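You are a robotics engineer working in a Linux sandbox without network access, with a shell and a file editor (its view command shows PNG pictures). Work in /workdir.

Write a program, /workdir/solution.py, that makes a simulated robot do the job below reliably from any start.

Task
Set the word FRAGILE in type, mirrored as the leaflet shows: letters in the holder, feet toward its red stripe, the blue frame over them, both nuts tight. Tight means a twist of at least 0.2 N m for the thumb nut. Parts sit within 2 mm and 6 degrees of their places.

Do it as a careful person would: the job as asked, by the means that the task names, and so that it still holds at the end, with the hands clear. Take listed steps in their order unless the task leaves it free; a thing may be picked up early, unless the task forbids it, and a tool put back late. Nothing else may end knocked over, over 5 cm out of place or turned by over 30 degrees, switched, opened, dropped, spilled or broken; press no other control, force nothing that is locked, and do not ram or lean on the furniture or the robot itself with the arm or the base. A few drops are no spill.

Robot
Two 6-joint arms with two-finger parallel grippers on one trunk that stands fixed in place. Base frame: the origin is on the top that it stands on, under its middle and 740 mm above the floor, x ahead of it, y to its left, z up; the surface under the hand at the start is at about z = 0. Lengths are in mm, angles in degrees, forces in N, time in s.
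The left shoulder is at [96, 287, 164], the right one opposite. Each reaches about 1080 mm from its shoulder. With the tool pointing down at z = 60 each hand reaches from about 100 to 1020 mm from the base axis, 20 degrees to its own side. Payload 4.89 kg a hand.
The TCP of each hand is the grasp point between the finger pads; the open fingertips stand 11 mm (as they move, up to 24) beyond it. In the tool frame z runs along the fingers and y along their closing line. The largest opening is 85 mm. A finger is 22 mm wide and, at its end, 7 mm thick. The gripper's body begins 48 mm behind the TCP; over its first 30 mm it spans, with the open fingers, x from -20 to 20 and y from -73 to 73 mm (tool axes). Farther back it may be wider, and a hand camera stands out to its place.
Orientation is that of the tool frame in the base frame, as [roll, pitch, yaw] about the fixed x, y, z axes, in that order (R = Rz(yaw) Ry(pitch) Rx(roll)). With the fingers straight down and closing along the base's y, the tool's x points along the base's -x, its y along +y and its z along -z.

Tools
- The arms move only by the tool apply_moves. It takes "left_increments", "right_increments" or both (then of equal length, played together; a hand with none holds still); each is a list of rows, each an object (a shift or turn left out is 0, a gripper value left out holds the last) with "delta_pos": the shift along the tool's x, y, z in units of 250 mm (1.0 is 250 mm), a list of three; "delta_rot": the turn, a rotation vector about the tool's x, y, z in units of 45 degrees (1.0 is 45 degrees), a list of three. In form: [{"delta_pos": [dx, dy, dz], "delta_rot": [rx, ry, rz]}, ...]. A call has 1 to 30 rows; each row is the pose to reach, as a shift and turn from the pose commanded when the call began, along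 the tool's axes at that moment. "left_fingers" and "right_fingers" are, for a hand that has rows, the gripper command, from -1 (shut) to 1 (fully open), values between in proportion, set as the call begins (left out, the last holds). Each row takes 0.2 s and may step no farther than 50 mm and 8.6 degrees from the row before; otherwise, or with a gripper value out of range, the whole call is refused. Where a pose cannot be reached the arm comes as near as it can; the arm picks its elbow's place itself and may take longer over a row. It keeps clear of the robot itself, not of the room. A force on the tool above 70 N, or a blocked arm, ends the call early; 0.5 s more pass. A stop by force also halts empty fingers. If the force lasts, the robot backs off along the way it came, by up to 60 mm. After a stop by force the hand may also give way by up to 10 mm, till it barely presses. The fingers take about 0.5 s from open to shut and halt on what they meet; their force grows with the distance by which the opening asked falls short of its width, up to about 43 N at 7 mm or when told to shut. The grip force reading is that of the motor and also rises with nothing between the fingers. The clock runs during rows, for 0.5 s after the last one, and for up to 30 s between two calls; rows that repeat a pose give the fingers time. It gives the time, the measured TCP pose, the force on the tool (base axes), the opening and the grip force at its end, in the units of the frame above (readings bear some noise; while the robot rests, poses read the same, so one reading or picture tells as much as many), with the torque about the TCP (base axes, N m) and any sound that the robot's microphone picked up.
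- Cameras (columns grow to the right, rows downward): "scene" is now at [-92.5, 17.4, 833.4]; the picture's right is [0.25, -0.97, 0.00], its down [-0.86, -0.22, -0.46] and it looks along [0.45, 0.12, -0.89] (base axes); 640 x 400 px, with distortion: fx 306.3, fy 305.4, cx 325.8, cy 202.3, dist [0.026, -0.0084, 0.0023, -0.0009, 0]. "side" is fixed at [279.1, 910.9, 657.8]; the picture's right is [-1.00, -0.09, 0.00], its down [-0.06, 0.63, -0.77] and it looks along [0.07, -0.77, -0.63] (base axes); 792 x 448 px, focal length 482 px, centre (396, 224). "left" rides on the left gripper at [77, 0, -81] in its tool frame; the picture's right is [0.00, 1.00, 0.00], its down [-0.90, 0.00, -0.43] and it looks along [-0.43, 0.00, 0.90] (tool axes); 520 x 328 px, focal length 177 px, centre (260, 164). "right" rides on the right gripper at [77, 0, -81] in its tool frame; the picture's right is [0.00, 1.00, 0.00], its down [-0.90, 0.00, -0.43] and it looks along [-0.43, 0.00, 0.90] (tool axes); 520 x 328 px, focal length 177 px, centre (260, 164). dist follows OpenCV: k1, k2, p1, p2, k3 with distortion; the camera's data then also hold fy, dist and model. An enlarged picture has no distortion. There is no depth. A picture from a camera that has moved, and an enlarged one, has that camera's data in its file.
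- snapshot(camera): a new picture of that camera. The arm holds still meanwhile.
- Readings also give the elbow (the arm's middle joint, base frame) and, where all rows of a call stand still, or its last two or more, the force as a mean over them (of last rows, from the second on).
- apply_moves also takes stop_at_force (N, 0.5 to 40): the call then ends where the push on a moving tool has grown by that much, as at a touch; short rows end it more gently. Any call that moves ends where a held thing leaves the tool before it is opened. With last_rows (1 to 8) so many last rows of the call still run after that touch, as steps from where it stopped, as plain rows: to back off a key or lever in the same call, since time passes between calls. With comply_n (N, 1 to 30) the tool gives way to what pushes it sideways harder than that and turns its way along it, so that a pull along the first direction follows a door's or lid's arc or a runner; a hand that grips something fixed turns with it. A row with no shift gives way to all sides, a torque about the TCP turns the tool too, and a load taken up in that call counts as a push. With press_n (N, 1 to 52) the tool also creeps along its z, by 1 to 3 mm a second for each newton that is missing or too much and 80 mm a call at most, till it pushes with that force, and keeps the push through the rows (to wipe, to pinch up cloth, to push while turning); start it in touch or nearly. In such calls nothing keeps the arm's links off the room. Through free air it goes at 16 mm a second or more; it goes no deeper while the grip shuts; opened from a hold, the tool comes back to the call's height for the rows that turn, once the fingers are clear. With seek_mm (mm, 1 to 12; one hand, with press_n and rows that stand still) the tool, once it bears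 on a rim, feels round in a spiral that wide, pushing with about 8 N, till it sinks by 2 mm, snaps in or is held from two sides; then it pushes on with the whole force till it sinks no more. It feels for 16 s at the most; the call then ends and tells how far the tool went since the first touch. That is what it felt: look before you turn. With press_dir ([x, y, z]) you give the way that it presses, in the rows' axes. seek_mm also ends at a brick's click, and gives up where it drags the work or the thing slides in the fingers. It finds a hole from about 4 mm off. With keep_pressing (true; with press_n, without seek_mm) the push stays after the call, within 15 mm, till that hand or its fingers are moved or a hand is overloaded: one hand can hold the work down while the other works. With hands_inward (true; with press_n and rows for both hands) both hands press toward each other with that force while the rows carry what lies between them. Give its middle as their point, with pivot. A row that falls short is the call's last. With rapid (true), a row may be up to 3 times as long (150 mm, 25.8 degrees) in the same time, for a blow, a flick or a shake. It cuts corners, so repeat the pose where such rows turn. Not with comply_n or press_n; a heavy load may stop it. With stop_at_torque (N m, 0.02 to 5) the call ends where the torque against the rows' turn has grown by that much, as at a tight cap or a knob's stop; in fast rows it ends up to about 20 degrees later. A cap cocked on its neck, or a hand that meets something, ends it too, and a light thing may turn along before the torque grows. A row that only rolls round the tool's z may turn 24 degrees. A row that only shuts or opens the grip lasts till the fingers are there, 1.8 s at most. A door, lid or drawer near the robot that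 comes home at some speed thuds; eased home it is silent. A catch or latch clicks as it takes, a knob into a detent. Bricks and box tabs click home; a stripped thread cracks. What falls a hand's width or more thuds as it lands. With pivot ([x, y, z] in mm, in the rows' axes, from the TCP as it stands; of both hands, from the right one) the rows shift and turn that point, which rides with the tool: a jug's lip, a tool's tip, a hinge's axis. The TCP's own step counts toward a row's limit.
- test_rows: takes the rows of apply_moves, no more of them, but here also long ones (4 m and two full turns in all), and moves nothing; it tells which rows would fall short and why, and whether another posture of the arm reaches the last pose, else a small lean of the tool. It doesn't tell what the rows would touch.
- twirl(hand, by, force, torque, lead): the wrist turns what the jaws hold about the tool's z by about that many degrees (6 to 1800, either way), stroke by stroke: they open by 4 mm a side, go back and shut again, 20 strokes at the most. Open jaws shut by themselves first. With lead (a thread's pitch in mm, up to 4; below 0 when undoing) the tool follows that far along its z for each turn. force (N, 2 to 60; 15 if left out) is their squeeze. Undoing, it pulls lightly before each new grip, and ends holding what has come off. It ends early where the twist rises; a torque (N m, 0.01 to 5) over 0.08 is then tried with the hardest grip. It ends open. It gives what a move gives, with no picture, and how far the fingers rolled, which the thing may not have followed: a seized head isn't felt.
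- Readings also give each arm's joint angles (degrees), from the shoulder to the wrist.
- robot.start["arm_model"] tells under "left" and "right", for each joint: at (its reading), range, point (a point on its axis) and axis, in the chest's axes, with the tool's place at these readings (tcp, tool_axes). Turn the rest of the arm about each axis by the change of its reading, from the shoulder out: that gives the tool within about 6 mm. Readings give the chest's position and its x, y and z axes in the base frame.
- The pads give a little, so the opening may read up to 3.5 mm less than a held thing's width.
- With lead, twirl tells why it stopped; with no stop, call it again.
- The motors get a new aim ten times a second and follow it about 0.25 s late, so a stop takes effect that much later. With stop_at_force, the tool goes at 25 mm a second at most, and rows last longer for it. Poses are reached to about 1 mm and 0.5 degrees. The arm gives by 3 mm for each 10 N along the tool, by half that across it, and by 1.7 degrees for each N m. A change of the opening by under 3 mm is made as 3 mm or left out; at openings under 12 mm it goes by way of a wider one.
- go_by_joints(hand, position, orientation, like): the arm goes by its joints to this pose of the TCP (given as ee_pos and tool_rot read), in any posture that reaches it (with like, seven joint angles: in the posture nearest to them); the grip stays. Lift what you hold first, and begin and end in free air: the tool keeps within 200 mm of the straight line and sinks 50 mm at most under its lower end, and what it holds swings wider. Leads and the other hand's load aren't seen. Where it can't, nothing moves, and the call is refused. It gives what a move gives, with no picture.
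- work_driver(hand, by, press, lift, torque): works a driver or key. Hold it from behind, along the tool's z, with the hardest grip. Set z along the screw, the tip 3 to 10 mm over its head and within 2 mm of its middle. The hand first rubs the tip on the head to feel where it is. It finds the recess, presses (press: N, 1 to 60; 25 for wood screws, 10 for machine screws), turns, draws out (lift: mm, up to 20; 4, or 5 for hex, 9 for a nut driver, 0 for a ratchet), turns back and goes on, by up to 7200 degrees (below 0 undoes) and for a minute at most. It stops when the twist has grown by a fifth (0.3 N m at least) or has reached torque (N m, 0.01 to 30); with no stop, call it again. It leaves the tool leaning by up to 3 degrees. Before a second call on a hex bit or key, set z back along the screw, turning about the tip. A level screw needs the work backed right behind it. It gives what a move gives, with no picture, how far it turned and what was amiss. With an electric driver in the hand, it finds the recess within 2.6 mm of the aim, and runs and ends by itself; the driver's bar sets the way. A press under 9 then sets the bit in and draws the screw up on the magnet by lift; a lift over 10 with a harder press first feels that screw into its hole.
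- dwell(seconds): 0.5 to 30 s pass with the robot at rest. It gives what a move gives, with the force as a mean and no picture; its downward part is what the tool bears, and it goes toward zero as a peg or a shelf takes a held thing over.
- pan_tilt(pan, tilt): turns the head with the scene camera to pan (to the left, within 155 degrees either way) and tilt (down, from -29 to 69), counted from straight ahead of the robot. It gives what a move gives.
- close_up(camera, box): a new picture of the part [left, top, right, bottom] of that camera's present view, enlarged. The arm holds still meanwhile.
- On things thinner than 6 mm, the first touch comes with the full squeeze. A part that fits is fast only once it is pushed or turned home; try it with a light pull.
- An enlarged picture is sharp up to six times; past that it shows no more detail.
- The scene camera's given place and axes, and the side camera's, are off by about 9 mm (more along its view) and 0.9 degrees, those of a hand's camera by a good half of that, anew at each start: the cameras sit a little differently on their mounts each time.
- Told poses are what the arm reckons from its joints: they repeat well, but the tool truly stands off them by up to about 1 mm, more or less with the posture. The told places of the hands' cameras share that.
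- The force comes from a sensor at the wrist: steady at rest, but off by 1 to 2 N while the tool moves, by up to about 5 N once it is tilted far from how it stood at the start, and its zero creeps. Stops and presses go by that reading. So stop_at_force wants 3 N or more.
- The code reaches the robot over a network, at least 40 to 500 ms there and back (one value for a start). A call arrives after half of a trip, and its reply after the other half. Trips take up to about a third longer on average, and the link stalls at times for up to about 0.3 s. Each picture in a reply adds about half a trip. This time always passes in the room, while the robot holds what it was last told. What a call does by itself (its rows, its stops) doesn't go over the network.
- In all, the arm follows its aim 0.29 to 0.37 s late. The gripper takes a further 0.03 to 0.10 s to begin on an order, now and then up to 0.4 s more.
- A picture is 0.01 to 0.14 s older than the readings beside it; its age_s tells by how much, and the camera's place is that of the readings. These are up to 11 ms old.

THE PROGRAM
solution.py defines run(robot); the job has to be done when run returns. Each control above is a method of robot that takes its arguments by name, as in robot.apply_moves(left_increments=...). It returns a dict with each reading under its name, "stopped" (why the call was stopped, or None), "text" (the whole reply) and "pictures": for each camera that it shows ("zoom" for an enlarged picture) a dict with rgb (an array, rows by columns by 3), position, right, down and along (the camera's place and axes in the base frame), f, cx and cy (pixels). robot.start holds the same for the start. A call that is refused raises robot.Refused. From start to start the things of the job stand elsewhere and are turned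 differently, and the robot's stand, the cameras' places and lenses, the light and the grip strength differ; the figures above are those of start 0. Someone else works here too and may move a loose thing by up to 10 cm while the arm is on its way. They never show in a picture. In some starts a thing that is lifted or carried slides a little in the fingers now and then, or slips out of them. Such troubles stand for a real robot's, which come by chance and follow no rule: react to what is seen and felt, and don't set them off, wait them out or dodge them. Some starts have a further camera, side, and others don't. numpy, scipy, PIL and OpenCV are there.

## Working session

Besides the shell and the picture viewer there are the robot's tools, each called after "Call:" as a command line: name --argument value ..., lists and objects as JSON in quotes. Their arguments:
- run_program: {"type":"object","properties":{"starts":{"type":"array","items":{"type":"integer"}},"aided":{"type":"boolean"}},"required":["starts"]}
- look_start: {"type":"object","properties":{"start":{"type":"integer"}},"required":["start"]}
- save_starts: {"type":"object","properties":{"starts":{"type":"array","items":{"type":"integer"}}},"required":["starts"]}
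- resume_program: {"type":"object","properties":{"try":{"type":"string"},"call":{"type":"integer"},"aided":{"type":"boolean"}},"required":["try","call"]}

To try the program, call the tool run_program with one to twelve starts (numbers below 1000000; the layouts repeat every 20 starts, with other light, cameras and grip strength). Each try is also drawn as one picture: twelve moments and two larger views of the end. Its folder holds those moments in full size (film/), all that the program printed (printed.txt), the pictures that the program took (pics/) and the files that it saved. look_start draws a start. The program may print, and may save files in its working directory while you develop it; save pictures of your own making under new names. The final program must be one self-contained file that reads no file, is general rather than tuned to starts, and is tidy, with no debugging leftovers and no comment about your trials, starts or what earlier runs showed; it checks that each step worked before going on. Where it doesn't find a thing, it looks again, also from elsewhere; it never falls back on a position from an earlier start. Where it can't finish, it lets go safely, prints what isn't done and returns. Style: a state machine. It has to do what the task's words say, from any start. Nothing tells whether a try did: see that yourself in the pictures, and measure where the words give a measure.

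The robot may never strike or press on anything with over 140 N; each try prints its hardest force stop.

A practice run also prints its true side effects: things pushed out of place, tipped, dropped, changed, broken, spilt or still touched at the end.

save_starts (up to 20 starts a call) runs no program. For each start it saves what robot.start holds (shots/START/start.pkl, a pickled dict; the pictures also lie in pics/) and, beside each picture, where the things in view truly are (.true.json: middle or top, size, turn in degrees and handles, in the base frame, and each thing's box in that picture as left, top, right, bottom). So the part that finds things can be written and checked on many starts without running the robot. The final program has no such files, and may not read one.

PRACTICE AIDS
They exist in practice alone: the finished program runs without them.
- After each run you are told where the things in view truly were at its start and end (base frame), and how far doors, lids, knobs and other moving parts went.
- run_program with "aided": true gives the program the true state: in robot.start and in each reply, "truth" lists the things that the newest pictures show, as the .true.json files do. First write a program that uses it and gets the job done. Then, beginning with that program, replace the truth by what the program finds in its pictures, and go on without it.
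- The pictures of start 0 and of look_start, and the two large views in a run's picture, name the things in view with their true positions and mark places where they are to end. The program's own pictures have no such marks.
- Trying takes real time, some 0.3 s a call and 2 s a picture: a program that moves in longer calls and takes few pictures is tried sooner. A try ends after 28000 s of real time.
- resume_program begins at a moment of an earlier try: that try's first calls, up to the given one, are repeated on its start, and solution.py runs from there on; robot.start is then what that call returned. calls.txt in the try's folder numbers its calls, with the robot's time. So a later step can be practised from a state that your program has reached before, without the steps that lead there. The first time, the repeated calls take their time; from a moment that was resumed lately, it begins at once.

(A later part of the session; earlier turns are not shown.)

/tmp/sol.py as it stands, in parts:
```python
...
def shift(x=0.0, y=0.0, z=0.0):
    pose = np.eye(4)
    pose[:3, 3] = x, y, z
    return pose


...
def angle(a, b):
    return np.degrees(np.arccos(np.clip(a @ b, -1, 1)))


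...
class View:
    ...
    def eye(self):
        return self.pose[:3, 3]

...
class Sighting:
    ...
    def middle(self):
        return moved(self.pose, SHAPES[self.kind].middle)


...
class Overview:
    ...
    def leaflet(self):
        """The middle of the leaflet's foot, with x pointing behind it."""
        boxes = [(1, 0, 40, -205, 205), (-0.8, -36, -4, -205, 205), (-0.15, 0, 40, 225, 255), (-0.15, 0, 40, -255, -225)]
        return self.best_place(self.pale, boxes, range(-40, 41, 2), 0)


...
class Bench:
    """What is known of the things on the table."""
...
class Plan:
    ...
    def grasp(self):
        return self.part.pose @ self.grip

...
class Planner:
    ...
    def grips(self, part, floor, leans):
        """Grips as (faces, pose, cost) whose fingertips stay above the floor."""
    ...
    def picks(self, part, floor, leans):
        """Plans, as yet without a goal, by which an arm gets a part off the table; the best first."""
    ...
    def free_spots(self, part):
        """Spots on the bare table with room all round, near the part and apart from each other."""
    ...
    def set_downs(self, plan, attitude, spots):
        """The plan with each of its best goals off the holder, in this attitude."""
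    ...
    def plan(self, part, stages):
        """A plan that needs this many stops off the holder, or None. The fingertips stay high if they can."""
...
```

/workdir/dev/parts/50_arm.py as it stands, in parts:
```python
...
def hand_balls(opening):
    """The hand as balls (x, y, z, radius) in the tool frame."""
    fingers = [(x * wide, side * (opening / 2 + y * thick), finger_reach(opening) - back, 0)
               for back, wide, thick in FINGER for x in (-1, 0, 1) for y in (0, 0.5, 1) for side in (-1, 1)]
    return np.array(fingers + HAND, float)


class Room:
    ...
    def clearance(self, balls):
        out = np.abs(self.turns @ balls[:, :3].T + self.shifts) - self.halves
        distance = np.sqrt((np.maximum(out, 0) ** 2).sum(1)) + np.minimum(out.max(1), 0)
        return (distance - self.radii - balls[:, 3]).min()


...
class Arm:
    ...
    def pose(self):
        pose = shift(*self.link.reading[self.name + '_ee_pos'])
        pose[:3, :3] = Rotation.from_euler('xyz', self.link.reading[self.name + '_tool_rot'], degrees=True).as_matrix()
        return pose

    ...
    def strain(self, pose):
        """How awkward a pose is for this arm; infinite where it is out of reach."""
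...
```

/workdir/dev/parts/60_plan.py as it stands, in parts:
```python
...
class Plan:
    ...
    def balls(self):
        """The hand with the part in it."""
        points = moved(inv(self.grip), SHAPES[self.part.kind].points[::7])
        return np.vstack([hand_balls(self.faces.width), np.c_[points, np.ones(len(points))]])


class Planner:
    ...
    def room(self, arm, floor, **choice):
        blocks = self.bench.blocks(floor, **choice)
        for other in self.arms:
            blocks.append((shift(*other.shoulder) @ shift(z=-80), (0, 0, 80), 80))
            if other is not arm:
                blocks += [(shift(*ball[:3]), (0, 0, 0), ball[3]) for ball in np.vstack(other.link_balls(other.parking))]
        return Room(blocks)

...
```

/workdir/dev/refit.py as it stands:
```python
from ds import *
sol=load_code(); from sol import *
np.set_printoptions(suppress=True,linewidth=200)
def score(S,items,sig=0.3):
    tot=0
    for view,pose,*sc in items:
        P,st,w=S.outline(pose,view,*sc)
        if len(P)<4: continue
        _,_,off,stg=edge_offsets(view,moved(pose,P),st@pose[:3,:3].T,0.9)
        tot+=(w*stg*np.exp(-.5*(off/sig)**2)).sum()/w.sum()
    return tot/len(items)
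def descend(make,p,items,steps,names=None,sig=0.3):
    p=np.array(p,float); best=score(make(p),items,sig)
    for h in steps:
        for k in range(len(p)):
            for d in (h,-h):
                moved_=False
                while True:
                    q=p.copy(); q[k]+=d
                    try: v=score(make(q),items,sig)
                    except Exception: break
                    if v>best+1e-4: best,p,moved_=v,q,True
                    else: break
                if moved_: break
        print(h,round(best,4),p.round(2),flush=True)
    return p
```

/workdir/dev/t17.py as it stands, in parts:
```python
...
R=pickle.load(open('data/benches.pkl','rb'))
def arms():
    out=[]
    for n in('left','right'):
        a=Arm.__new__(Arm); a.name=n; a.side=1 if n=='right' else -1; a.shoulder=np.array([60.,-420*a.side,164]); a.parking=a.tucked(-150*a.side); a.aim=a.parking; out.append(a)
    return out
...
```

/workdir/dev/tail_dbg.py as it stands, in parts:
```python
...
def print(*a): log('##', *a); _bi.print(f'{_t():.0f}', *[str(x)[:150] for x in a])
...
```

```bash
cd /workdir/dev; cat parts/70_job.py; cat tail_dbg.py; cat mk.sh
```

```text
# ---------------------------------------------------------------- the job

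State = Enum('State', 'SURVEY TAKE_STOCK CHOOSE SEARCH INSPECT APPROACH PICK CARRY SET_DOWN ALIGN INSERT CHECK '
                      'TIGHTEN VERIFY RECOVER GIVE_UP DONE')
MOST_SETBACKS, MOST_STEPS, MOST_ATTEMPTS = 18, 600, 4
TORQUE, LEAD = 0.35, 1.0


class Job:
    """The state machine: each state is a method that gives the next state or raises a Setback."""

    def __init__(self, robot):
        self.link = Link(robot)
        self.arms = [Arm(self.link, name) for name in ('left', 'right')]
        self.bench = Bench()
        self.planner = Planner(self.bench, self.arms)
        self.head = self.head_views = self.sighted = None
        self.part = self.plan = self.label = None
        self.views = []                       # of the part that is to be taken
        self.gripped = self.descent = None    # the grip as it was taken; the tool's way from over a place into it
        self.holding, self.swept, self.attempts = False, False, 0

    def run(self):
        state, setbacks = State.SURVEY, 0
        for step in itertools.count():
            try:
                state = getattr(self, state.name.lower())()
            except (Setback, self.link.robot.Refused) as setback:
                print(f'{state.name}: {setback}')
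                setbacks += 1
                state = State.DONE if state is State.GIVE_UP else State.RECOVER
            if state is State.DONE:
                return
            if setbacks > MOST_SETBACKS or step > MOST_STEPS:
                state = State.GIVE_UP

    # ---- moving and looking

    def park(self, arm):
        if not arm.parked:
            routes = [] if self.bench.leaflet is None else arm.routes(
                arm.aim, arm.parking, self.planner.room(arm, CLUTTER), hand_balls(arm.opening))
            arm.follow(next(iter(routes), None) or arm.high_road(arm.aim, arm.parking))

    def travel(self, arm, pose, hand=None):
        """Takes a hand to a pose by a clear way; tells whether there was one."""
        room = self.planner.room(arm, CLUTTER, doubt=6 if self.bench.holder is not None else 25)
        for legs in arm.routes(arm.aim, pose, room, hand_balls(arm.opening) if hand is None else hand):
            for other in self.arms:
                if other is not arm:
                    self.park(other)
            if arm.can_follow(legs):
                self.arm = arm
                arm.follow(legs)
                return True
        return False

    def calibrate_camera(self, arm):
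        if not arm.camera.calibrated:
            arm.set_fingers(OPEN)
            view = arm.camera.look(moved(arm.pose, -30 * Z), 1.6)
            arm.camera.calibrated = calibrate(view, OPEN) > 0.6
        return arm.camera.calibrated

    def look_at(self, target, distance, zoom, side=None, arm=None):
        """A hand camera's view of a target, from above or from a side, or None if no hand gets there."""
        options = [(cost + self.planner.switch(each) + 3 * (each is not (arm or each)), each, pose)
                   for each in self.arms for cost, pose in each.viewpoints(target, distance, side)]
        rooms, tried = {each: self.planner.room(each, CLUTTER, doubt=20) for each in self.arms}, []
        for _, each, pose in sorted(options, key=lambda option: option[0]):
            fresh = len(tried) < 12 and all(other is not each or gap(old, pose)[1] > 35 for other, old in tried)
            if fresh and rooms[each].clearance(each.balls(pose, hand_balls(OPEN))) > 6:
                if self.travel(each, pose) and self.calibrate_camera(each):
                    return each.look(target, zoom)
                tried.append((each, pose))
        return None

    def head_tiles(self):
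        """Enlarged views of the head camera that cover the table."""
        if self.head is None:
            self.link.call('pan_tilt', pan=0, tilt=62)
            self.head = Camera(self.link.robot, 'scene', lambda: np.eye(4), (20, 20, 20, 0.08, 0.08, 0.9))
        head = self.head
        pixels = head.pixels(grid(range(0, 661, 30), range(-510, 631, 30))).reshape(-1, 2)
        zoom = min(6, 1600 / head.focal)
        size, overlap = head.size / zoom, 0.074 * head.focal
        low, high = np.maximum(pixels.min(0), 0), np.minimum(pixels.max(0), head.size)
        counts = np.ceil((high - low - overlap) / (size - overlap)).astype(int)
        centres = np.array(list(itertools.product(*map(np.linspace, low + size / 2, high - size / 2, counts))))
        return [head.enlarge(centre, zoom) for centre in centres
                if (np.abs(pixels - centre) < (size - overlap) / 2).all(1).any()]

    def holder_views(self, pose):
        """Measures the holder from both its sides and tells its ends apart by the stripe; gives the views."""
        bench, views = self.bench, []
        for way in sorted((-1, 1), key=lambda way: way * pose[0, 1]):
            view = self.look_at(moved(pose, 20 * Z), 200, 1.3, unit(Z + 0.6 * way * pose[:3, 1]))
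            if view:
                views.append(view)
                pose = locate(bench.assembly, pose, view, 30 if len(views) == 1 else 5, range(-4, 5, 2)).pose
        found = fit(bench.assembly, pose, views, (3, 3, 0.5, 0.1, 0.1, 1))
        if found.share < 0.35:
            raise Setback("the holder wasn't found")
        poses = [levelled(found.pose) @ turn(Z, way) for way in (0, 180)]
        for view in views:
            view.told = poses[0] @ inv(fit(bench.assembly, poses[0], [view], (2, 2, 2, 0.3, 0.3, 0.6)).pose) @ view.told
        redness = [stripe_redness(pose, views) for pose in poses]
        redness = [0.35 if value is None else value for value in redness]
        if abs(redness[0] - redness[1]) > 0.2:
            bench.holder = poses[np.argmax(redness)]
        elif bench.holder is not None and gap(poses[0], bench.holder)[1] < 45:
            bench.holder = poses[0]
        else:
            raise Setback("the holder's stripe wasn't found")
        return views

    def see_holder(self, view, screens):
        """The holder's pose as one close view shows it."""
        bench, spread = self.bench, (2.5, 2.5, 0.8, 0.12, 0.12, 1)
        found = fit(bench.assembly, bench.holder, [view], spread, screens=screens)
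        if found.share < 0.6:
            wider = locate(bench.assembly, bench.holder, view, 40, range(-6, 7, 2), spread, screens)
            found = wider if wider.share > found.share + 0.08 else found
        if found.share < 0.4:
            raise Setback("the holder isn't where it was")
        bench.holder = levelled(found.pose)
        return found.pose

    def see_held(self, view):
        """Measures how the part sits in the fingers; gives its pose, or None if it isn't seen there."""
        found = in_fingers(self.plan.part.kind, self.gripped, view)
        if found.share < 0.5:
            return None
        self.plan.grip = inv(found.pose) @ view.tool
        return found.pose

    def held_middle(self):
        return moved(self.arm.pose @ inv(self.plan.grip), SHAPES[self.plan.part.kind].middle)

    def lower(self, height):
        """Lowers the held part till it touches, which is expected at about this height."""
        arm = self.arm
        drop = moved(arm.aim @ inv(self.plan.grip), SHAPES[self.plan.part.kind].corners)[:, 2].min() - height
        resting_pose = shift(z=-drop) @ arm.aim
        if not arm.feel(shift(z=min(drop, 14)) @ resting_pose, 4, 5):
            arm.feel(shift(z=-6) @ resting_pose, 1.5, 4)

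    def let_go(self, slack):
        """Opens the fingers a little and draws them back."""
        arm = self.arm
        arm.set_fingers(min(arm.opening + slack, OPEN))
        self.holding = False
        arm.go(arm.aim @ shift(z=-55), 20)

    # ---- the states

    def survey(self):
        for arm in self.arms:
            self.park(arm)
            arm.set_fingers(OPEN)
        self.head_views, self.swept = self.head_tiles(), False
        self.sighted = self.bench.sight_holder(Overview(self.head_views))
        return State.TAKE_STOCK

    def take_stock(self):
        bench = self.bench
        views = self.holder_views(levelled(self.sighted))
        for label in reversed(PLACES):
            if label in bench.fitted or label == self.label:
                bench.record(label, bench.seated(label, views, read=label not in bench.fitted))
        sighted = min((self.sighted @ turn(Z, way) for way in (0, 180)), key=lambda pose: gap(pose, bench.holder)[1])
        view = self.head_views[0]
        self.head.error = inv(view.told) @ bench.holder @ inv(sighted) @ view.pose
        fit(bench.assembly, bench.holder, self.head_views, FIXED, (2, 1.5, 1, 1, 0.7, 0.7), camera=self.head)
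        bench.list_parts(Overview(self.head_views))
        return State.CHOOSE

    def choose(self):
        bench = self.bench
        for self.label in NUTS:
            if self.label in bench.fitted and self.label not in bench.tight:
                return State.TIGHTEN
        self.label = None
        if not bench.wanted:
            return State.VERIFY
        self.plan = self.planner.best([part for part in bench.loose if bench.labels(part)])
        if self.plan is None:
            return State.SEARCH
        self.part = self.plan.part
        return State.INSPECT

    def search(self):
        """Looks with a hand at what the head couldn't tell, and then all over the table."""
        bench = self.bench
        doubtful = [part for part in bench.loose if part.kind == 'letter' or bench.labels(part)]
        for self.part in (part for part in doubtful if not part.inspected):
            self.plan = None
            return State.INSPECT
        self.plan = self.planner.best([part for part in doubtful if bench.needs(part)])
        if self.plan:
            self.part = self.plan.part
            return State.INSPECT
        if bench.unclear:
            spot = bench.unclear.pop(0)
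            view = self.look_at(spot + 17 * Z, 175, 2.2)
            bench.replace(None, view and recognise(view, spot, 22, bench.taken()))
        elif not self.swept:
            self.swept = True
            targets = grid((160, 330, 480), (450, 160, -130, -400)).reshape(-1, 3)
            views = filter(None, (self.look_at(target, 290, 1.3) for target in targets))
            bench.collect(Overview(list(views)), np.False_)
        else:
            raise Setback(f"no part that can be taken was found for: {', '.join(bench.wanted)}")
        return State.CHOOSE

    def inspect(self):
        """A first close look at the part, from another side than the one from which it is to be taken."""
        bench, plan, part = self.bench, self.plan, self.part
        part.inspected, frame = True, part.kind == 'frame'
        sides = [unit(Z + 0.45 * way * plan.grasp[:3, 1]) for way in (-1, 1)] if plan else [None]
        side = min(sides, key=lambda side: min([np.inf] + [
            cost for cost, _ in (plan.arm if plan else self.arm).viewpoints(part.middle, 175, side)]))
        view = self.look_at(part.middle, 230 if frame else 175, 1.3 if frame else 2.2, side, plan and plan.arm)
        if view is None:
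            raise Setback(f'no hand gets a view of the {part.kind}')
        bench.replace(part, None)
        spot = part.middle * (1, 1, 0) + bench.ground(part.middle) * Z
        found = refit(part, [view], 25) if frame else recognise(view, spot, 14, bench.taken())
        self.views = [view]
        if found and found.kind == 'letter' and found.pose[2, 2] > -0.5:
            facing = self.look_at(found.middle, 190, 2.6, unit(found.pose[:3, 2] + 0.8 * Z))
            found = facing and refit(found, [view, facing], 6)
            found = found and (named(found, facing) or found)
            self.views = [facing, view]
        if found is None:
            bench.refuted.append(part.middle)
            raise Setback(f"the {part.kind} isn't where it was seen")
        for label in bench.labels(found):
            if length(found.pose[:3, 3] - moved(bench.holder, PLACES[label][:3, 3])) < 9:
                self.label = label
                if self.confirm(view):
                    return State.CHOOSE
        self.part = replace(found, inspected=True)
        bench.replace(None, self.part)
        return State.APPROACH if bench.needs(self.part) else State.CHOOSE

    def approach(self):
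        """Brings the open hand before the part and looks once more, at the part and at its neighbours."""
        bench, arrived = self.bench, None
        for _ in range(10):
            self.plan = plan = self.planner.best([self.part])
            if plan is None:
                return State.CHOOSE
            arm = plan.arm
            if arrived is arm and max(gap(arm.aim, plan.standoff)) < 14:
                arm.set_fingers(plan.faces.width + SLACK)
                return State.PICK
            if not self.travel(arm, plan.standoff):
                self.planner.failures.append((arm, plan.grasp, np.inf))
                continue
            if not self.calibrate_camera(arm):
                raise Setback(f"the {arm.name} camera doesn't see its fingers")
            arm.set_fingers(plan.faces.width + SLACK)
            view = arm.look(self.part.middle, 1.1 if self.part.kind == 'frame' else 2.2)
            arrived, views = arm, self.views + [view]
            found = refit(self.part, views, 6)
            if found is None:
                raise Setback(f"the {self.part.kind} isn't where it was seen")
            bench.replace(self.part, found)
            self.part = found
            for other in bench.loose:
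                if other is not found and other.kind != 'frame' and length(other.middle - found.middle) < 80:
                    bench.replace(other, refit(other, views, 8) or other)
        raise Setback(f'no way to the {self.part.kind} was found')

    def pick(self):
        arm, plan = self.arm, self.plan
        lifted, room = plan.over(plan.part.pose), self.planner.room(arm, CLUTTER, without=plan.part)
        if not any(arm.can_follow([[plan.grasp, lifted], *legs, [plan.goal @ plan.grip]])
                   for legs in arm.routes(lifted, plan.over(plan.goal), room, plan.balls())):
            self.planner.failures += [(arm, plan.goal @ plan.grip, 6), (arm, plan.grasp, 4)]
            return State.APPROACH
        self.planner.failures.append((arm, plan.grasp, 3))
        arm.go(plan.standoff)
        if arm.feel(plan.grasp, 5, 8) and gap(arm.pose, plan.grasp)[0] > 2.5:
            raise Setback('the fingers met something')
        arm.set_fingers(0)
        if not -3.7 < arm.opening - plan.faces.width < 1.7:
            raise Setback(f'the fingers missed the {plan.part.kind}')
        self.holding, self.label, self.gripped, self.attempts = True, plan.label, plan.grip, 0
        self.bench.replace(plan.part, None)
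        return State.CARRY

    def carry(self):
        arm, plan = self.arm, self.plan
        arm.go(plan.over(plan.part.pose), 20)
        if not self.travel(arm, plan.over(plan.goal), plan.balls()):
            raise Setback(f'there is no way on with the {plan.part.kind}')
        return State.ALIGN if plan.label else State.SET_DOWN

    def set_down(self):
        """Sets the part down off the holder, to be taken anew."""
        arm, plan = self.arm, self.plan
        self.see_held(arm.look(self.held_middle(), 1.15 if plan.part.kind == 'frame' else 1.8))
        pose, hand = plan.goal @ plan.grip, hand_balls(plan.faces.width + SLACK)
        if np.isfinite(arm.strain(pose)) and self.planner.room(arm, -1).clearance(arm.balls(pose, hand)) > 1:
            arm.go(plan.over(plan.goal))
        self.lower(moved(plan.goal, SHAPES[plan.part.kind].corners)[:, 2].min())
        self.bench.replace(None, replace(plan.part, pose=arm.pose @ inv(plan.grip), inspected=False))
        self.let_go(SLACK)
        return State.CHOOSE

    def align(self):
        """Brings the part right over its place, seeing both in one picture."""
        arm, plan, shape = self.arm, self.plan, SHAPES[self.plan.part.kind]
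        for _ in range(4):
            view = arm.look(self.held_middle() - 16 * Z, 1.15 if plan.label == 'frame' else 1.8)
            held = self.see_held(view)
            if held is None or angle(held[:3, 2], -view.tool[:3, 2]) > 25:
                raise Setback(f"the {plan.part.kind} doesn't sit right in the fingers")
            holder = self.see_holder(view, [(shape, held)])
            plan.goal = min((holder @ seat for seat in seats(plan.label)), key=lambda goal: gap(goal, held)[1])
            if plan.part.kind == 'nut':
                plan.goal = axes(held[:3, 0], Z, plan.goal[:3, 3])
            self.descent = inv(view.tool) @ plan.goal @ plan.grip
            underside = shape.corners[shape.corners[:, 2] < 0.1]
            miss = moved(held, underside) - moved(plan.goal, underside)
            if length(miss[:, :2]).max() < 1.2:
                break
            seat = arm.aim @ self.descent
            arm.go(shift(z=HOVER - plan.goal[2, 3]) @ seat)
            self.descent = inv(arm.aim) @ seat
        return State.INSERT

    def insert(self):
        arm, plan = self.arm, self.plan
        seat = arm.aim @ self.descent
        first_touch, seated, force = {'frame': (30, 2.5, 14), 'nut': (12, 7.4, 5)}.get(plan.part.kind, (10, 2.2, 8))
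        if not arm.feel(shift(z=first_touch) @ seat, 5, 6):
            arm.feel(shift(z=-2.5) @ seat, 1.5, force)
        height = arm.pose[2, 3] - seat[2, 3]
        if height > seated:
            self.attempts += 1
            arm.go(shift(z=HOVER - plan.goal[2, 3]) @ seat, 10)
            if self.attempts == MOST_ATTEMPTS:
                raise Setback(f'the {plan.label} stops {height:.0f} mm above its place')
            return State.ALIGN
        if plan.part.kind == 'nut':
            self.bench.record(plan.label, shift(z=height) @ PLACES[plan.label])
            arm.set_fingers(plan.faces.width + 11)
            self.holding = False
            return State.TIGHTEN
        self.let_go(11)
        return State.CHECK

    def confirm(self, view):
        """Records the part that is being fitted if the view shows it in its place; tells whether it does."""
        bench, label = self.bench, self.label
        self.see_holder(view, [(SHAPES[kind_of(label)], bench.holder @ PLACES[label])])
        bench.record(label, bench.seated(label, [view]))
        return label in bench.fitted

    def check(self):
        label = self.label
        middle = moved(self.bench.holder @ PLACES[label], SHAPES[kind_of(label)].middle)
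        if not self.confirm(self.arm.look(middle, 1.1 if label == 'frame' else 1.8)):
            raise Setback(f"the {label} isn't in its place")
        return State.CHOOSE

    def tighten(self):
        bench, label = self.bench, self.label
        above = PLACES[label][:3, 3] + (6.5 + finger_reach(25)) * Z
        if length(self.arm.aim[:3, 3] - moved(bench.holder, above)) > 25:
            options = [(arm, arm.rolled(moved(bench.holder, above + 50 * Z), -Z, roll))
                       for arm in self.arms for roll in (-90, 0, 90)]
            options.sort(key=lambda option: self.planner.effort(*option))
            if not any(self.travel(arm, pose) and self.calibrate_camera(arm) for arm, pose in options):
                raise Setback(f'no hand gets to the {label}')
            self.arm.set_fingers(40)
            self.see_holder(self.arm.look(moved(bench.holder, above - 24 * Z), 1.8), [])
        arm, centre = self.arm, moved(bench.holder, above)
        for _ in range(6):
            pose = arm.rolled(centre, -Z, arm.roll(arm.aim))
            if arm.feel(pose, 5, 10) and gap(arm.pose, pose)[0] > 3:
                raise Setback(f'the fingers met something at the {label}')
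            stopped = self.link.call('twirl', hand=arm.name, by=1800, lead=LEAD, torque=TORQUE)
            arm.aim = arm.pose
            centre[:2] = arm.pose[:2, 3]
            if stopped:
                break
        self.let_go(4)
        down = self.confirm(arm.look(centre - 24 * Z, 1.8)) and bench.fitted[label][2, 3] < PLACES[label][2, 3] + 1.8
        if not (down and 'torque asked' in (stopped or '')):
            raise Setback(f"the {label} isn't tight: {stopped or 'it turns freely'}")
        bench.tight.add(label)
        return State.CHOOSE

    def verify(self):
        bench = self.bench
        views = self.holder_views(bench.holder)
        amiss = [label for label in PLACES if bench.seated(label, views, read=False) is None]
        for arm in self.arms:
            self.park(arm)
        print(f"Not seen in place: {', '.join(amiss)}." if amiss else f'{WORD} is set, framed and clamped.')
        return State.DONE

    def recover(self):
        """Puts back what the hand still holds and draws it clear."""
        arm, plan = self.arm, self.plan
        arm.aim = arm.pose
        if self.holding and arm.opening > 5:
            self.holding = False
            arm.go(raised(arm.aim, plan.over(arm.aim @ inv(plan.grip))[2, 3]), 10)
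            back = shift(*(plan.part.middle - self.held_middle())[:2]) @ arm.aim
            if not self.travel(arm, plan.over(plan.part.pose), plan.balls()):
                self.travel(arm, back, plan.balls())
            self.lower(moved(plan.part.pose, SHAPES[plan.part.kind].corners)[:, 2].min())
        self.holding = False
        if arm.aim[2, 3] < CLUTTER + 50:
            arm.set_fingers(min(arm.opening + 11, plan.faces.width + SLACK) if plan else arm.opening)
            for way in (-arm.aim[:3, 2], Z, unit(arm.parking[:3, 3] - arm.aim[:3, 3])):
                if not arm.feel(shift(*55 * way) @ arm.aim, 8, 12):
                    break
        return State.SURVEY

    def give_up(self):
        bench = self.bench
        undone = [label for label in PLACES if label not in (bench.tight if label in NUTS else bench.fitted)]
        print(f"Giving up. Not done: {', '.join(undone) or 'the last check'}.")
        self.recover()
        for arm in self.arms:
            self.park(arm)
        return State.DONE


def run(robot):
    Job(robot).run()


# ======== development logging (not part of the final file)
import pickle as _pk, time as _time, builtins as _bi, traceback as _tb
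np.set_printoptions(suppress=True)
_LOG = open('log.txt', 'w'); _J = [None]; _REC = []
def _t(): return _J[0].link.reading.get('time_s', 0) if _J[0] else 0
def log(*a): _LOG.write(f'{_t():7.1f} ' + ' '.join(map(str, a)) + '\n'); _LOG.flush()
def print(*a): log('##', *a); _bi.print(f'{_t():.0f}', *[str(x)[:150] for x in a])
def _p(T): return np.r_[T[:3, 3].round(1), round(np.degrees(np.arctan2(T[1, 0], T[0, 0])), 1), round(angle(T[:3, 2], Z), 1)].tolist()
_N = [0]; _TR = [None]
class _R:
    def __init__(s, r): s.r = r
    def __getattr__(s, n):
        f = getattr(s.r, n)
        if n not in ('close_up', 'test_rows', 'apply_moves', 'twirl'): return f
        def g(**k):
            if n == 'apply_moves' and DROPS and _J[0] and _J[0].holding and _ST[0] in ('carry', 'align'):
                j = _J[0]; kind, where = DROPS[0]
                if j.plan.part.kind == kind:
                    DROPS.pop(0); a = j.arm; j.holding = False; a.go(j.plan.over(j.plan.part.pose), 20); j.holding = True
                    j.travel(a, j.bench.holder @ where @ j.plan.grip, j.plan.balls()); a.set_fingers(70); a.set_fingers(0)
                    raise Setback('practice drop')
            r = f(**k)
            if n == 'close_up': _TR[0] = r.get('truth')
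            if n == 'test_rows' and 'every row is in reach' not in r['text']: log('   test_rows', len(list(k.values())[0]), r['text'][:260].replace('\n', ' '))
            if r.get('sound') or 'sound' in r['text']: log('   sound', r.get('sound') or r['text'][r['text'].index('sound'):][:100])
            return r
        return g
_ST = [None]; DROPS = []
def run(robot):
    Job(_R(robot)).run()
_vi = View.__init__
def _vinit(self, rgb, told, focal, centre, camera):
    _vi(self, rgb, told, focal, centre, camera); _N[0] += 1; self.n = _N[0]
    _pk.dump(dict(rgb=cv2.imencode('.png', rgb)[1], told=told, focal=focal, centre=centre, name=camera.name, mount=camera.mount, error=camera.error,
                  opening=_J[0].link.reading.get(camera.name + '_width'), truth=_TR[0]), open(f'v{self.n:03d}.pkl', 'wb'))
View.__init__ = _vinit
def _wrap(cls, name, show):
    f = getattr(cls, name) if cls else globals()[name]
    def g(*a, **k):
        t = _time.process_time(); r = f(*a, **k)
        try: s = show(r, *a, **k)
        except Exception as e: s = 'LOGERR ' + repr(e)
        if s is not None: log('  ', name, s, f'[{_time.process_time() - t:.1f}s]')
        return r
    setattr(cls, name, g) if cls else globals().__setitem__(name, g)
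def _s(x): return x and f'{x.kind} {_p(x.pose)} sh {x.share:.2f} ev {x.evidence:.0f}'
_wrap(None, 'recognise', lambda r, v, spot, *a: f'v{v.n} {spot.round()} -> {_s(r)}')
_wrap(None, 'refit', lambda r, p, vs, *a: f'{[v.n for v in vs]} {p.kind} {_p(p.pose)} -> {_s(r)}')
_wrap(None, 'calibrate', lambda r, v, o: f'v{v.n} {r:.2f} {untwist(v.camera.error).round(2)}')
_wrap(Bench, 'seated', lambda r, b, l, vs, **k: f'{l} {[v.n for v in vs]} {r is not None and _p(r)} sh {_BF[0].share:.2f}')
_wrap(Planner, 'best', lambda r, *a: r and f'{r.part.kind} {r.arm.name} {r.label} cost {r.cost:.1f} w {r.faces.width} grasp {_p(r.grasp)} goal {_p(r.goal)}')
_wrap(Job, 'travel', lambda r, j, arm, pose, *a, **k: f'{arm.name} {_p(pose)} {r}')
_wrap(Job, 'holder_views', lambda r, j, p: f'{[v.n for v in r]} {_p(j.bench.holder)}')
_wrap(Job, 'see_holder', lambda r, j, v, s: f'v{v.n} {_p(r)} sh {_LF[0].share:.2f}')
_wrap(Job, 'see_held', lambda r, j, v: f'v{v.n} {r is not None and _p(r)} sh {_IF[0].share:.2f} slid {(moved(inv(j.plan.grip), SHAPES[j.plan.part.kind].middle) - moved(inv(j.gripped), SHAPES[j.plan.part.kind].middle)).round(1)} {untwist(inv(j.plan.grip) @ j.gripped)[4]:.1f}d')
_wrap(Arm, 'feel', lambda r, a, p, *x: f'{r} to {_p(p)} at {_p(a.pose)} F {a.force}')
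_wrap(Arm, 'set_fingers', lambda r, a, o: f'{o} -> {a.opening}')
_wrap(Link, 'call', lambda r, l, c, **k: (f'{c} {r} ' + (l.reading['text'].split('time_s')[0][:300] if c == 'twirl' else '')) if r or c == 'twirl' else None)
_LF = [None]; _fit = fit
def fit(*a, **k):
    _LF[0] = _fit(*a, **k); return _LF[0]
_BF = [None]; _IF = [None]; _bf = best_fit; _inf = in_fingers
def best_fit(x):
    _BF[0] = _bf(x); return _BF[0]
def in_fingers(*a):
    _IF[0] = _inf(*a); return _IF[0]
_ins = Job.insert
def _insert(j):
    n = j.attempts; z = (j.arm.aim @ j.descent)[2, 3]; r = _ins(j)
    if j.attempts > n: print('retry', j.label)
    return r
Job.insert = _insert
def _state(name):
    f = getattr(Job, name)
    def g(self):
        _J[0] = self; _ST[0] = name; log(name.upper(), self.label or '')
        b = self.bench
        _REC.append((name, _N[0], dict(holder=b.holder, leaflet=b.leaflet, risers=b.risers, fitted=b.fitted, bare=b.bare, boards=b.boards if name == 'choose' and _REC[-1][0] == 'take_stock' else None, tight=set(b.tight),
                                       loose=[(x.kind, x.pose) for x in b.loose]), self.plan and self.plan.grip, self.label))
        _pk.dump(_REC, open('states.pkl', 'wb'))
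        if name == STOP_AT and len(b.fitted) >= STOP_FITTED: return State.DONE
        return f(self)
    setattr(Job, name, g)
STOP_AT, STOP_FITTED = None, 0
for _st in State:
    if _st is not State.DONE: _state(_st.name.lower())
#!/bin/bash
# mk.sh [extra python lines]: builds solution.py with the debug tail;  mk.sh final: clean file
cd /workdir/dev
if [ "$1" = final ]; then cat parts/*.py > ../solution.py; else { cat parts/*.py tail_dbg.py; echo "$1"; } > ../solution.py; fi
python -m pyflakes ../solution.py 2>/dev/null; python -c "import ast;ast.parse(open('/workdir/solution.py').read())"; wc -l ../solution.py
```

```bash
cd /workdir/dev; cat t17.py; export OMP_NUM_THREADS=1; time python t17.py 102 2>&1 | tail -30
```

```text
# offline planner test
from refit import *
import sys
from multiprocessing import Pool
R=pickle.load(open('data/benches.pkl','rb'))
def arms():
    out=[]
    for n in('left','right'):
        a=Arm.__new__(Arm); a.name=n; a.side=1 if n=='right' else -1; a.shoulder=np.array([60.,-420*a.side,164]); a.parking=a.tucked(-150*a.side); a.aim=a.parking; out.append(a)
    return out
def one(s):
    r=R[s]; B=Bench(); B.holder,B.leaflet,B.risers,B.bare=r['holder'],r['leaflet'],r['risers'],r['bare']; B.loose=[Sighting(k,p,1,1) for k,p in r['loose']]
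    B.boards=np.zeros((1,3)); A=arms(); P=Planner(B,A); out=[]
    while B.wanted and len(out)<20:
        t=time.time(); p=P.best([x for x in B.loose if B.needs(x)])
        if p is None: out.append(f'NONE {B.wanted}'); break
        a=p.arm
        for o in A:
            if o is not a: o.aim=o.parking
        r1=next(a.routes(a.aim,p.standoff,P.room(a,CLUTTER),hand_balls(p.faces.width+SLACK)),None)
        r2=next(a.routes(p.over(p.part.pose),p.over(p.goal),P.room(a,CLUTTER,without=p.part),p.balls()),None)
        a.aim=p.over(p.goal)
        n=lambda r:'X' if r is None else sum(map(len,r))
        out.append(f"{p.part.kind}{a.name[0]}"+('' if p.label else f"[stage lean {angle(p.grasp[:3,2],-Z):.0f}>{angle((p.goal@p.grip)[:3,2],-Z):.0f} tilt>{angle(p.goal[:3,2],Z):.0f} w{p.faces.width:.0f} at {p.goal[:2,3].round()}]")+f"({p.cost:.0f},{n(r1)},{n(r2)},{time.time()-t:.0f}s)")
        if p.label: B.replace(p.part,None); B.record(p.label,inv(B.holder)@p.goal)
        else: B.replace(p.part,replace(p.part,pose=p.goal))
    return f'{s} '+' '.join(out)
if __name__=="__main__":
 S=[int(a) for a in sys.argv[1:]] or list(R)
 print("\n".join(Pool(2).map(one,S)))
102 Er(1,39,3,0s) Fr(1,5,6,0s) Rr(2,9,8,0s) Lr(2,4,25,0s) Ir(2,7,8,0s) Gr(2,8,17,0s) NONE ['A']
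real	0m3.701s
user	0m3.615s
sys	0m0.074s
```

```bash
cd /workdir/dev; cat > t25.py <<'EOF'
from t17 import *
r=R[102]; B=Bench(); B.holder,B.leaflet,B.risers,B.bare=r['holder'],r['leaflet'],r['risers'],r['bare']; B.loose=[Sighting(k,p,1,1) for k,p in r['loose']]
B.boards=np.zeros((1,3)); A=arms(); P=Planner(B,A)
print(B.leaflet.round(2))
a=[x for x in B.loose if x.kind=='A'][0]
print(a.pose.round(2))
for x in B.loose: print(x.kind,x.middle.round())
for floor in (7,1.5):
    pl=P.picks(a,floor,range(-165,181,15))
    print(floor,len(list(P.grips(a,floor,range(-165,181,15)))),len(pl))
    spots=P.free_spots(a); print(len(spots))
    for p in pl[:10]:
        print(p.arm.name,p.cost,p.faces.width,angle(p.grasp[:3,2],-Z),len(list(P.set_downs(p,np.eye(4),spots))))
print(P.plan(a,1),P.plan(a,2))
EOF
python t25.py
```

```text
[[  1.   0.   0. 479.]
 [  0.   1.   0.  39.]
 [  0.   0.   1.   0.]
 [  0.   0.   0.   1.]]
[[ -0.    -0.9    0.44 316.7 ]
 [ -0.     0.44   0.9  418.57]
 [ -1.     0.    -0.    11.25]
 [  0.     0.     0.     1.  ]]
frame [ 328. -188.   22.]
G [277. 264.  24.]
E [192.  51.  18.]
I [328. 373.  24.]
R [328. 315.  24.]
F [189. 176.  17.]
L [376.  92.  18.]
A [325. 435.  11.]
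nut [ 365. -262.   13.]
nut [ 284. -316.   10.]
P [388. 257.  24.]
7 14 6
10
right 1.440119522008397 24.8 14.962446927795412 0
left 1.5448871581788863 24.8 15.03758526902654 0
right 2.6087601218528587 24.8 29.96243826974132 0
left 2.700886427655437 24.8 15.03758526902654 0
left 2.8041722713143638 24.8 0.04365478103661519 0
left 3.3120365002634298 24.8 0.04365478103661519 0
1.5 12 5
10
right 1.102837641976502 24.8 14.962446927795412 0
left 1.2398569153356385 24.8 15.03758526902654 0
left 2.3958888172979114 24.8 15.03758526902654 0
left 2.7209224891968886 24.8 0.04365478103661519 0
left 3.2288197495988302 24.8 0.04365478103661519 0
None None
```

```bash
cd /workdir/dev; cat >> t25.py <<'EOF'
print('----')
for faces,grip,cost in P.grips(a,7,range(-165,181,15)):
    g=a.pose@grip
    print(faces.width,round(angle(g[:3,2],-Z)),g[:3,2].round(2),g[:3,0].round(2),'up lean',round(angle(grip[:3,2],-Z)),[round(x.strain(g),1) for x in A],[round(x.strain(g@shift(z=-75)),1) for x in A],
      [round(min(P.room(x,4.9,without=a).clearance(x.balls(g@shift(z=-b),hand_balls(faces.width+15))) for b in (0,12,25,45,75)),1) for x in A])
EOF
python t25.py | sed -n '/----/,$p'; diff <(sed -n '/def set_downs/,/def plan/p' /tmp/parts_v1/60_plan.py) <(sed -n '/def set_downs/,/def plan/p' parts/60_plan.py)
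```

```text
----
24.8 30 [ 0.22  0.45 -0.87] [-0.38 -0.78 -0.5 ] up lean 120 [inf, np.float64(1.0)] [inf, np.float64(1.0)] [np.float64(-30.9), np.float64(3.4)]
24.8 30 [ 0.22  0.45 -0.87] [0.38 0.78 0.5 ] up lean 120 [inf, inf] [inf, inf] [np.float64(-30.9), np.float64(3.4)]
24.8 15 [ 0.11  0.23 -0.97] [-0.43 -0.87 -0.26] up lean 105 [inf, np.float64(0.2)] [np.float64(1.5), np.float64(0.2)] [np.float64(-3.7), np.float64(3.5)]
24.8 15 [ 0.11  0.23 -0.97] [0.43 0.87 0.26] up lean 105 [inf, inf] [np.float64(1.5), inf] [np.float64(-3.7), np.float64(3.5)]
24.8 0 [-0. -0. -1.] [-0.44 -0.9   0.  ] up lean 90 [np.float64(1.8), np.float64(1.9)] [np.float64(0.0), inf] [np.float64(3.5), np.float64(3.5)]
24.8 0 [-0. -0. -1.] [ 0.44  0.9  -0.  ] up lean 90 [np.float64(1.8), inf] [np.float64(0.0), inf] [np.float64(3.5), np.float64(3.5)]
24.8 15 [-0.11 -0.23 -0.97] [-0.43 -0.87  0.26] up lean 75 [np.float64(0.3), inf] [np.float64(0.3), inf] [np.float64(3.5), np.float64(3.5)]
24.8 15 [-0.11 -0.23 -0.97] [ 0.43  0.87 -0.26] up lean 75 [np.float64(0.6), inf] [np.float64(0.7), inf] [np.float64(3.5), np.float64(3.5)]
24.8 30 [-0.22 -0.45 -0.87] [-0.38 -0.78  0.5 ] up lean 60 [np.float64(1.0), inf] [np.float64(1.0), inf] [np.float64(-1.9), np.float64(-1.9)]
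24.8 30 [-0.22 -0.45 -0.87] [ 0.38  0.78 -0.5 ] up lean 60 [np.float64(1.7), inf] [np.float64(1.8), inf] [np.float64(-1.9), np.float64(-1.9)]
24.8 45 [-0.31 -0.63 -0.71] [-0.31 -0.63  0.71] up lean 45 [np.float64(2.3), inf] [np.float64(2.3), inf] [np.float64(-42.5), np.float64(-42.5)]
24.8 45 [-0.31 -0.63 -0.71] [ 0.31  0.63 -0.71] up lean 45 [np.float64(3.2), inf] [inf, inf] [np.float64(-42.5), np.float64(-42.5)]
24.8 60 [-0.38 -0.78 -0.5 ] [-0.22 -0.45  0.87] up lean 30 [np.float64(4.0), inf] [np.float64(4.0), inf] [np.float64(-65.8), np.float64(-65.8)]
24.8 60 [-0.38 -0.78 -0.5 ] [ 0.22  0.45 -0.87] up lean 30 [inf, inf] [inf, inf] [np.float64(-65.8), np.float64(-65.8)]
2,3c2,3
<         """The plan with each of its best goals on the bare table, in this attitude."""
<         arm, plans = plan.arm, []
---
>         """The plan with each of its best goals off the holder, in this attitude."""
>         arm, shape, plans = plan.arm, SHAPES[plan.part.kind], []
6,9c6,12
<         for (rank, spot), yaw in itertools.product(enumerate(spots), range(0, 360, 30)):
<             goal = resting(SHAPES[plan.part.kind], turn(Z, yaw) @ attitude, spot)
<             cost = self.effort(arm, goal @ plan.grip, plan.grasp) + rank / 6
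<             plans += [replace(plan, cost=plan.cost + cost + 10, goal=goal)] * int(np.isfinite(cost))
---
>         goals = [(rank / 6, resting(shape, turn(Z, yaw) @ attitude, spot))
>                  for rank, spot in enumerate(spots) for yaw in range(0, 360, 30)]
>         if plan.part.kind == 'frame':
>             goals += [(-1, self.bench.risers @ shift(z=RISER_HEIGHT) @ turn(Z, way)) for way in (0, 180)]
>         for cost, goal in goals:
>             cost += plan.cost + self.effort(arm, goal @ plan.grip, plan.grasp)
>             plans += [replace(plan, cost=cost, goal=goal)] * int(np.isfinite(cost))
10a14
>         body = np.c_[shape.points[::5], np.zeros(len(shape.points[::5]))]
12c16,18
<             if all(room.clearance(arm.balls(plan.goal @ plan.grip @ shift(z=-back), hand)) > 2 for back in (0, 25, 50)):
---
>             balls = [arm.balls(plan.goal @ plan.grip @ shift(z=-back), hand) for back in (0, 25, 50)]
>             balls.append(np.c_[moved(plan.goal, body[:, :3]) + 3 * Z, body[:, 3]])
>             if room.clearance(np.vstack(balls)) > 2:
18c24
<         for plan in self.picks(part, floor, range(-165, 181, 15)):
---
>         for plan in self.picks(part, floor, [0] if part.kind == 'frame' else range(-165, 181, 15)):
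29c35
<                 return plan
---
>                 return replace(plan, cost=plan.cost + STAGE * stages)
```

```bash
cd /workdir; ls shots | head -40; ls shots/2 shots/2/pics; python - <<'EOF'
from PIL import Image
import os
ims=[Image.open(f'/workdir/shots/{s}/pics/000_scene.png').convert('RGB') for s in range(20)]
W,H=480,300
M=Image.new('RGB',(W*4,H*5))
for k,i in enumerate(ims): M.paste(i.resize((W,H)),((k%4)*W,(k//4)*H))
os.makedirs('/tmp/v',exist_ok=True); M.save('/tmp/v/a.png')
EOF
```

```text
0
1
10
1007
11
12
13
14
15
16
17
18
19
2
20
21
22
3
4
40
41
5
6
7
8
9
shots/2:
pics
start.pkl

shots/2/pics:
000_left.json
000_left.png
000_left.true.json
000_right.json
000_right.png
000_right.true.json
000_scene.json
000_scene.png
000_scene.true.json
000_side.json
000_side.png
000_side.true.json
```

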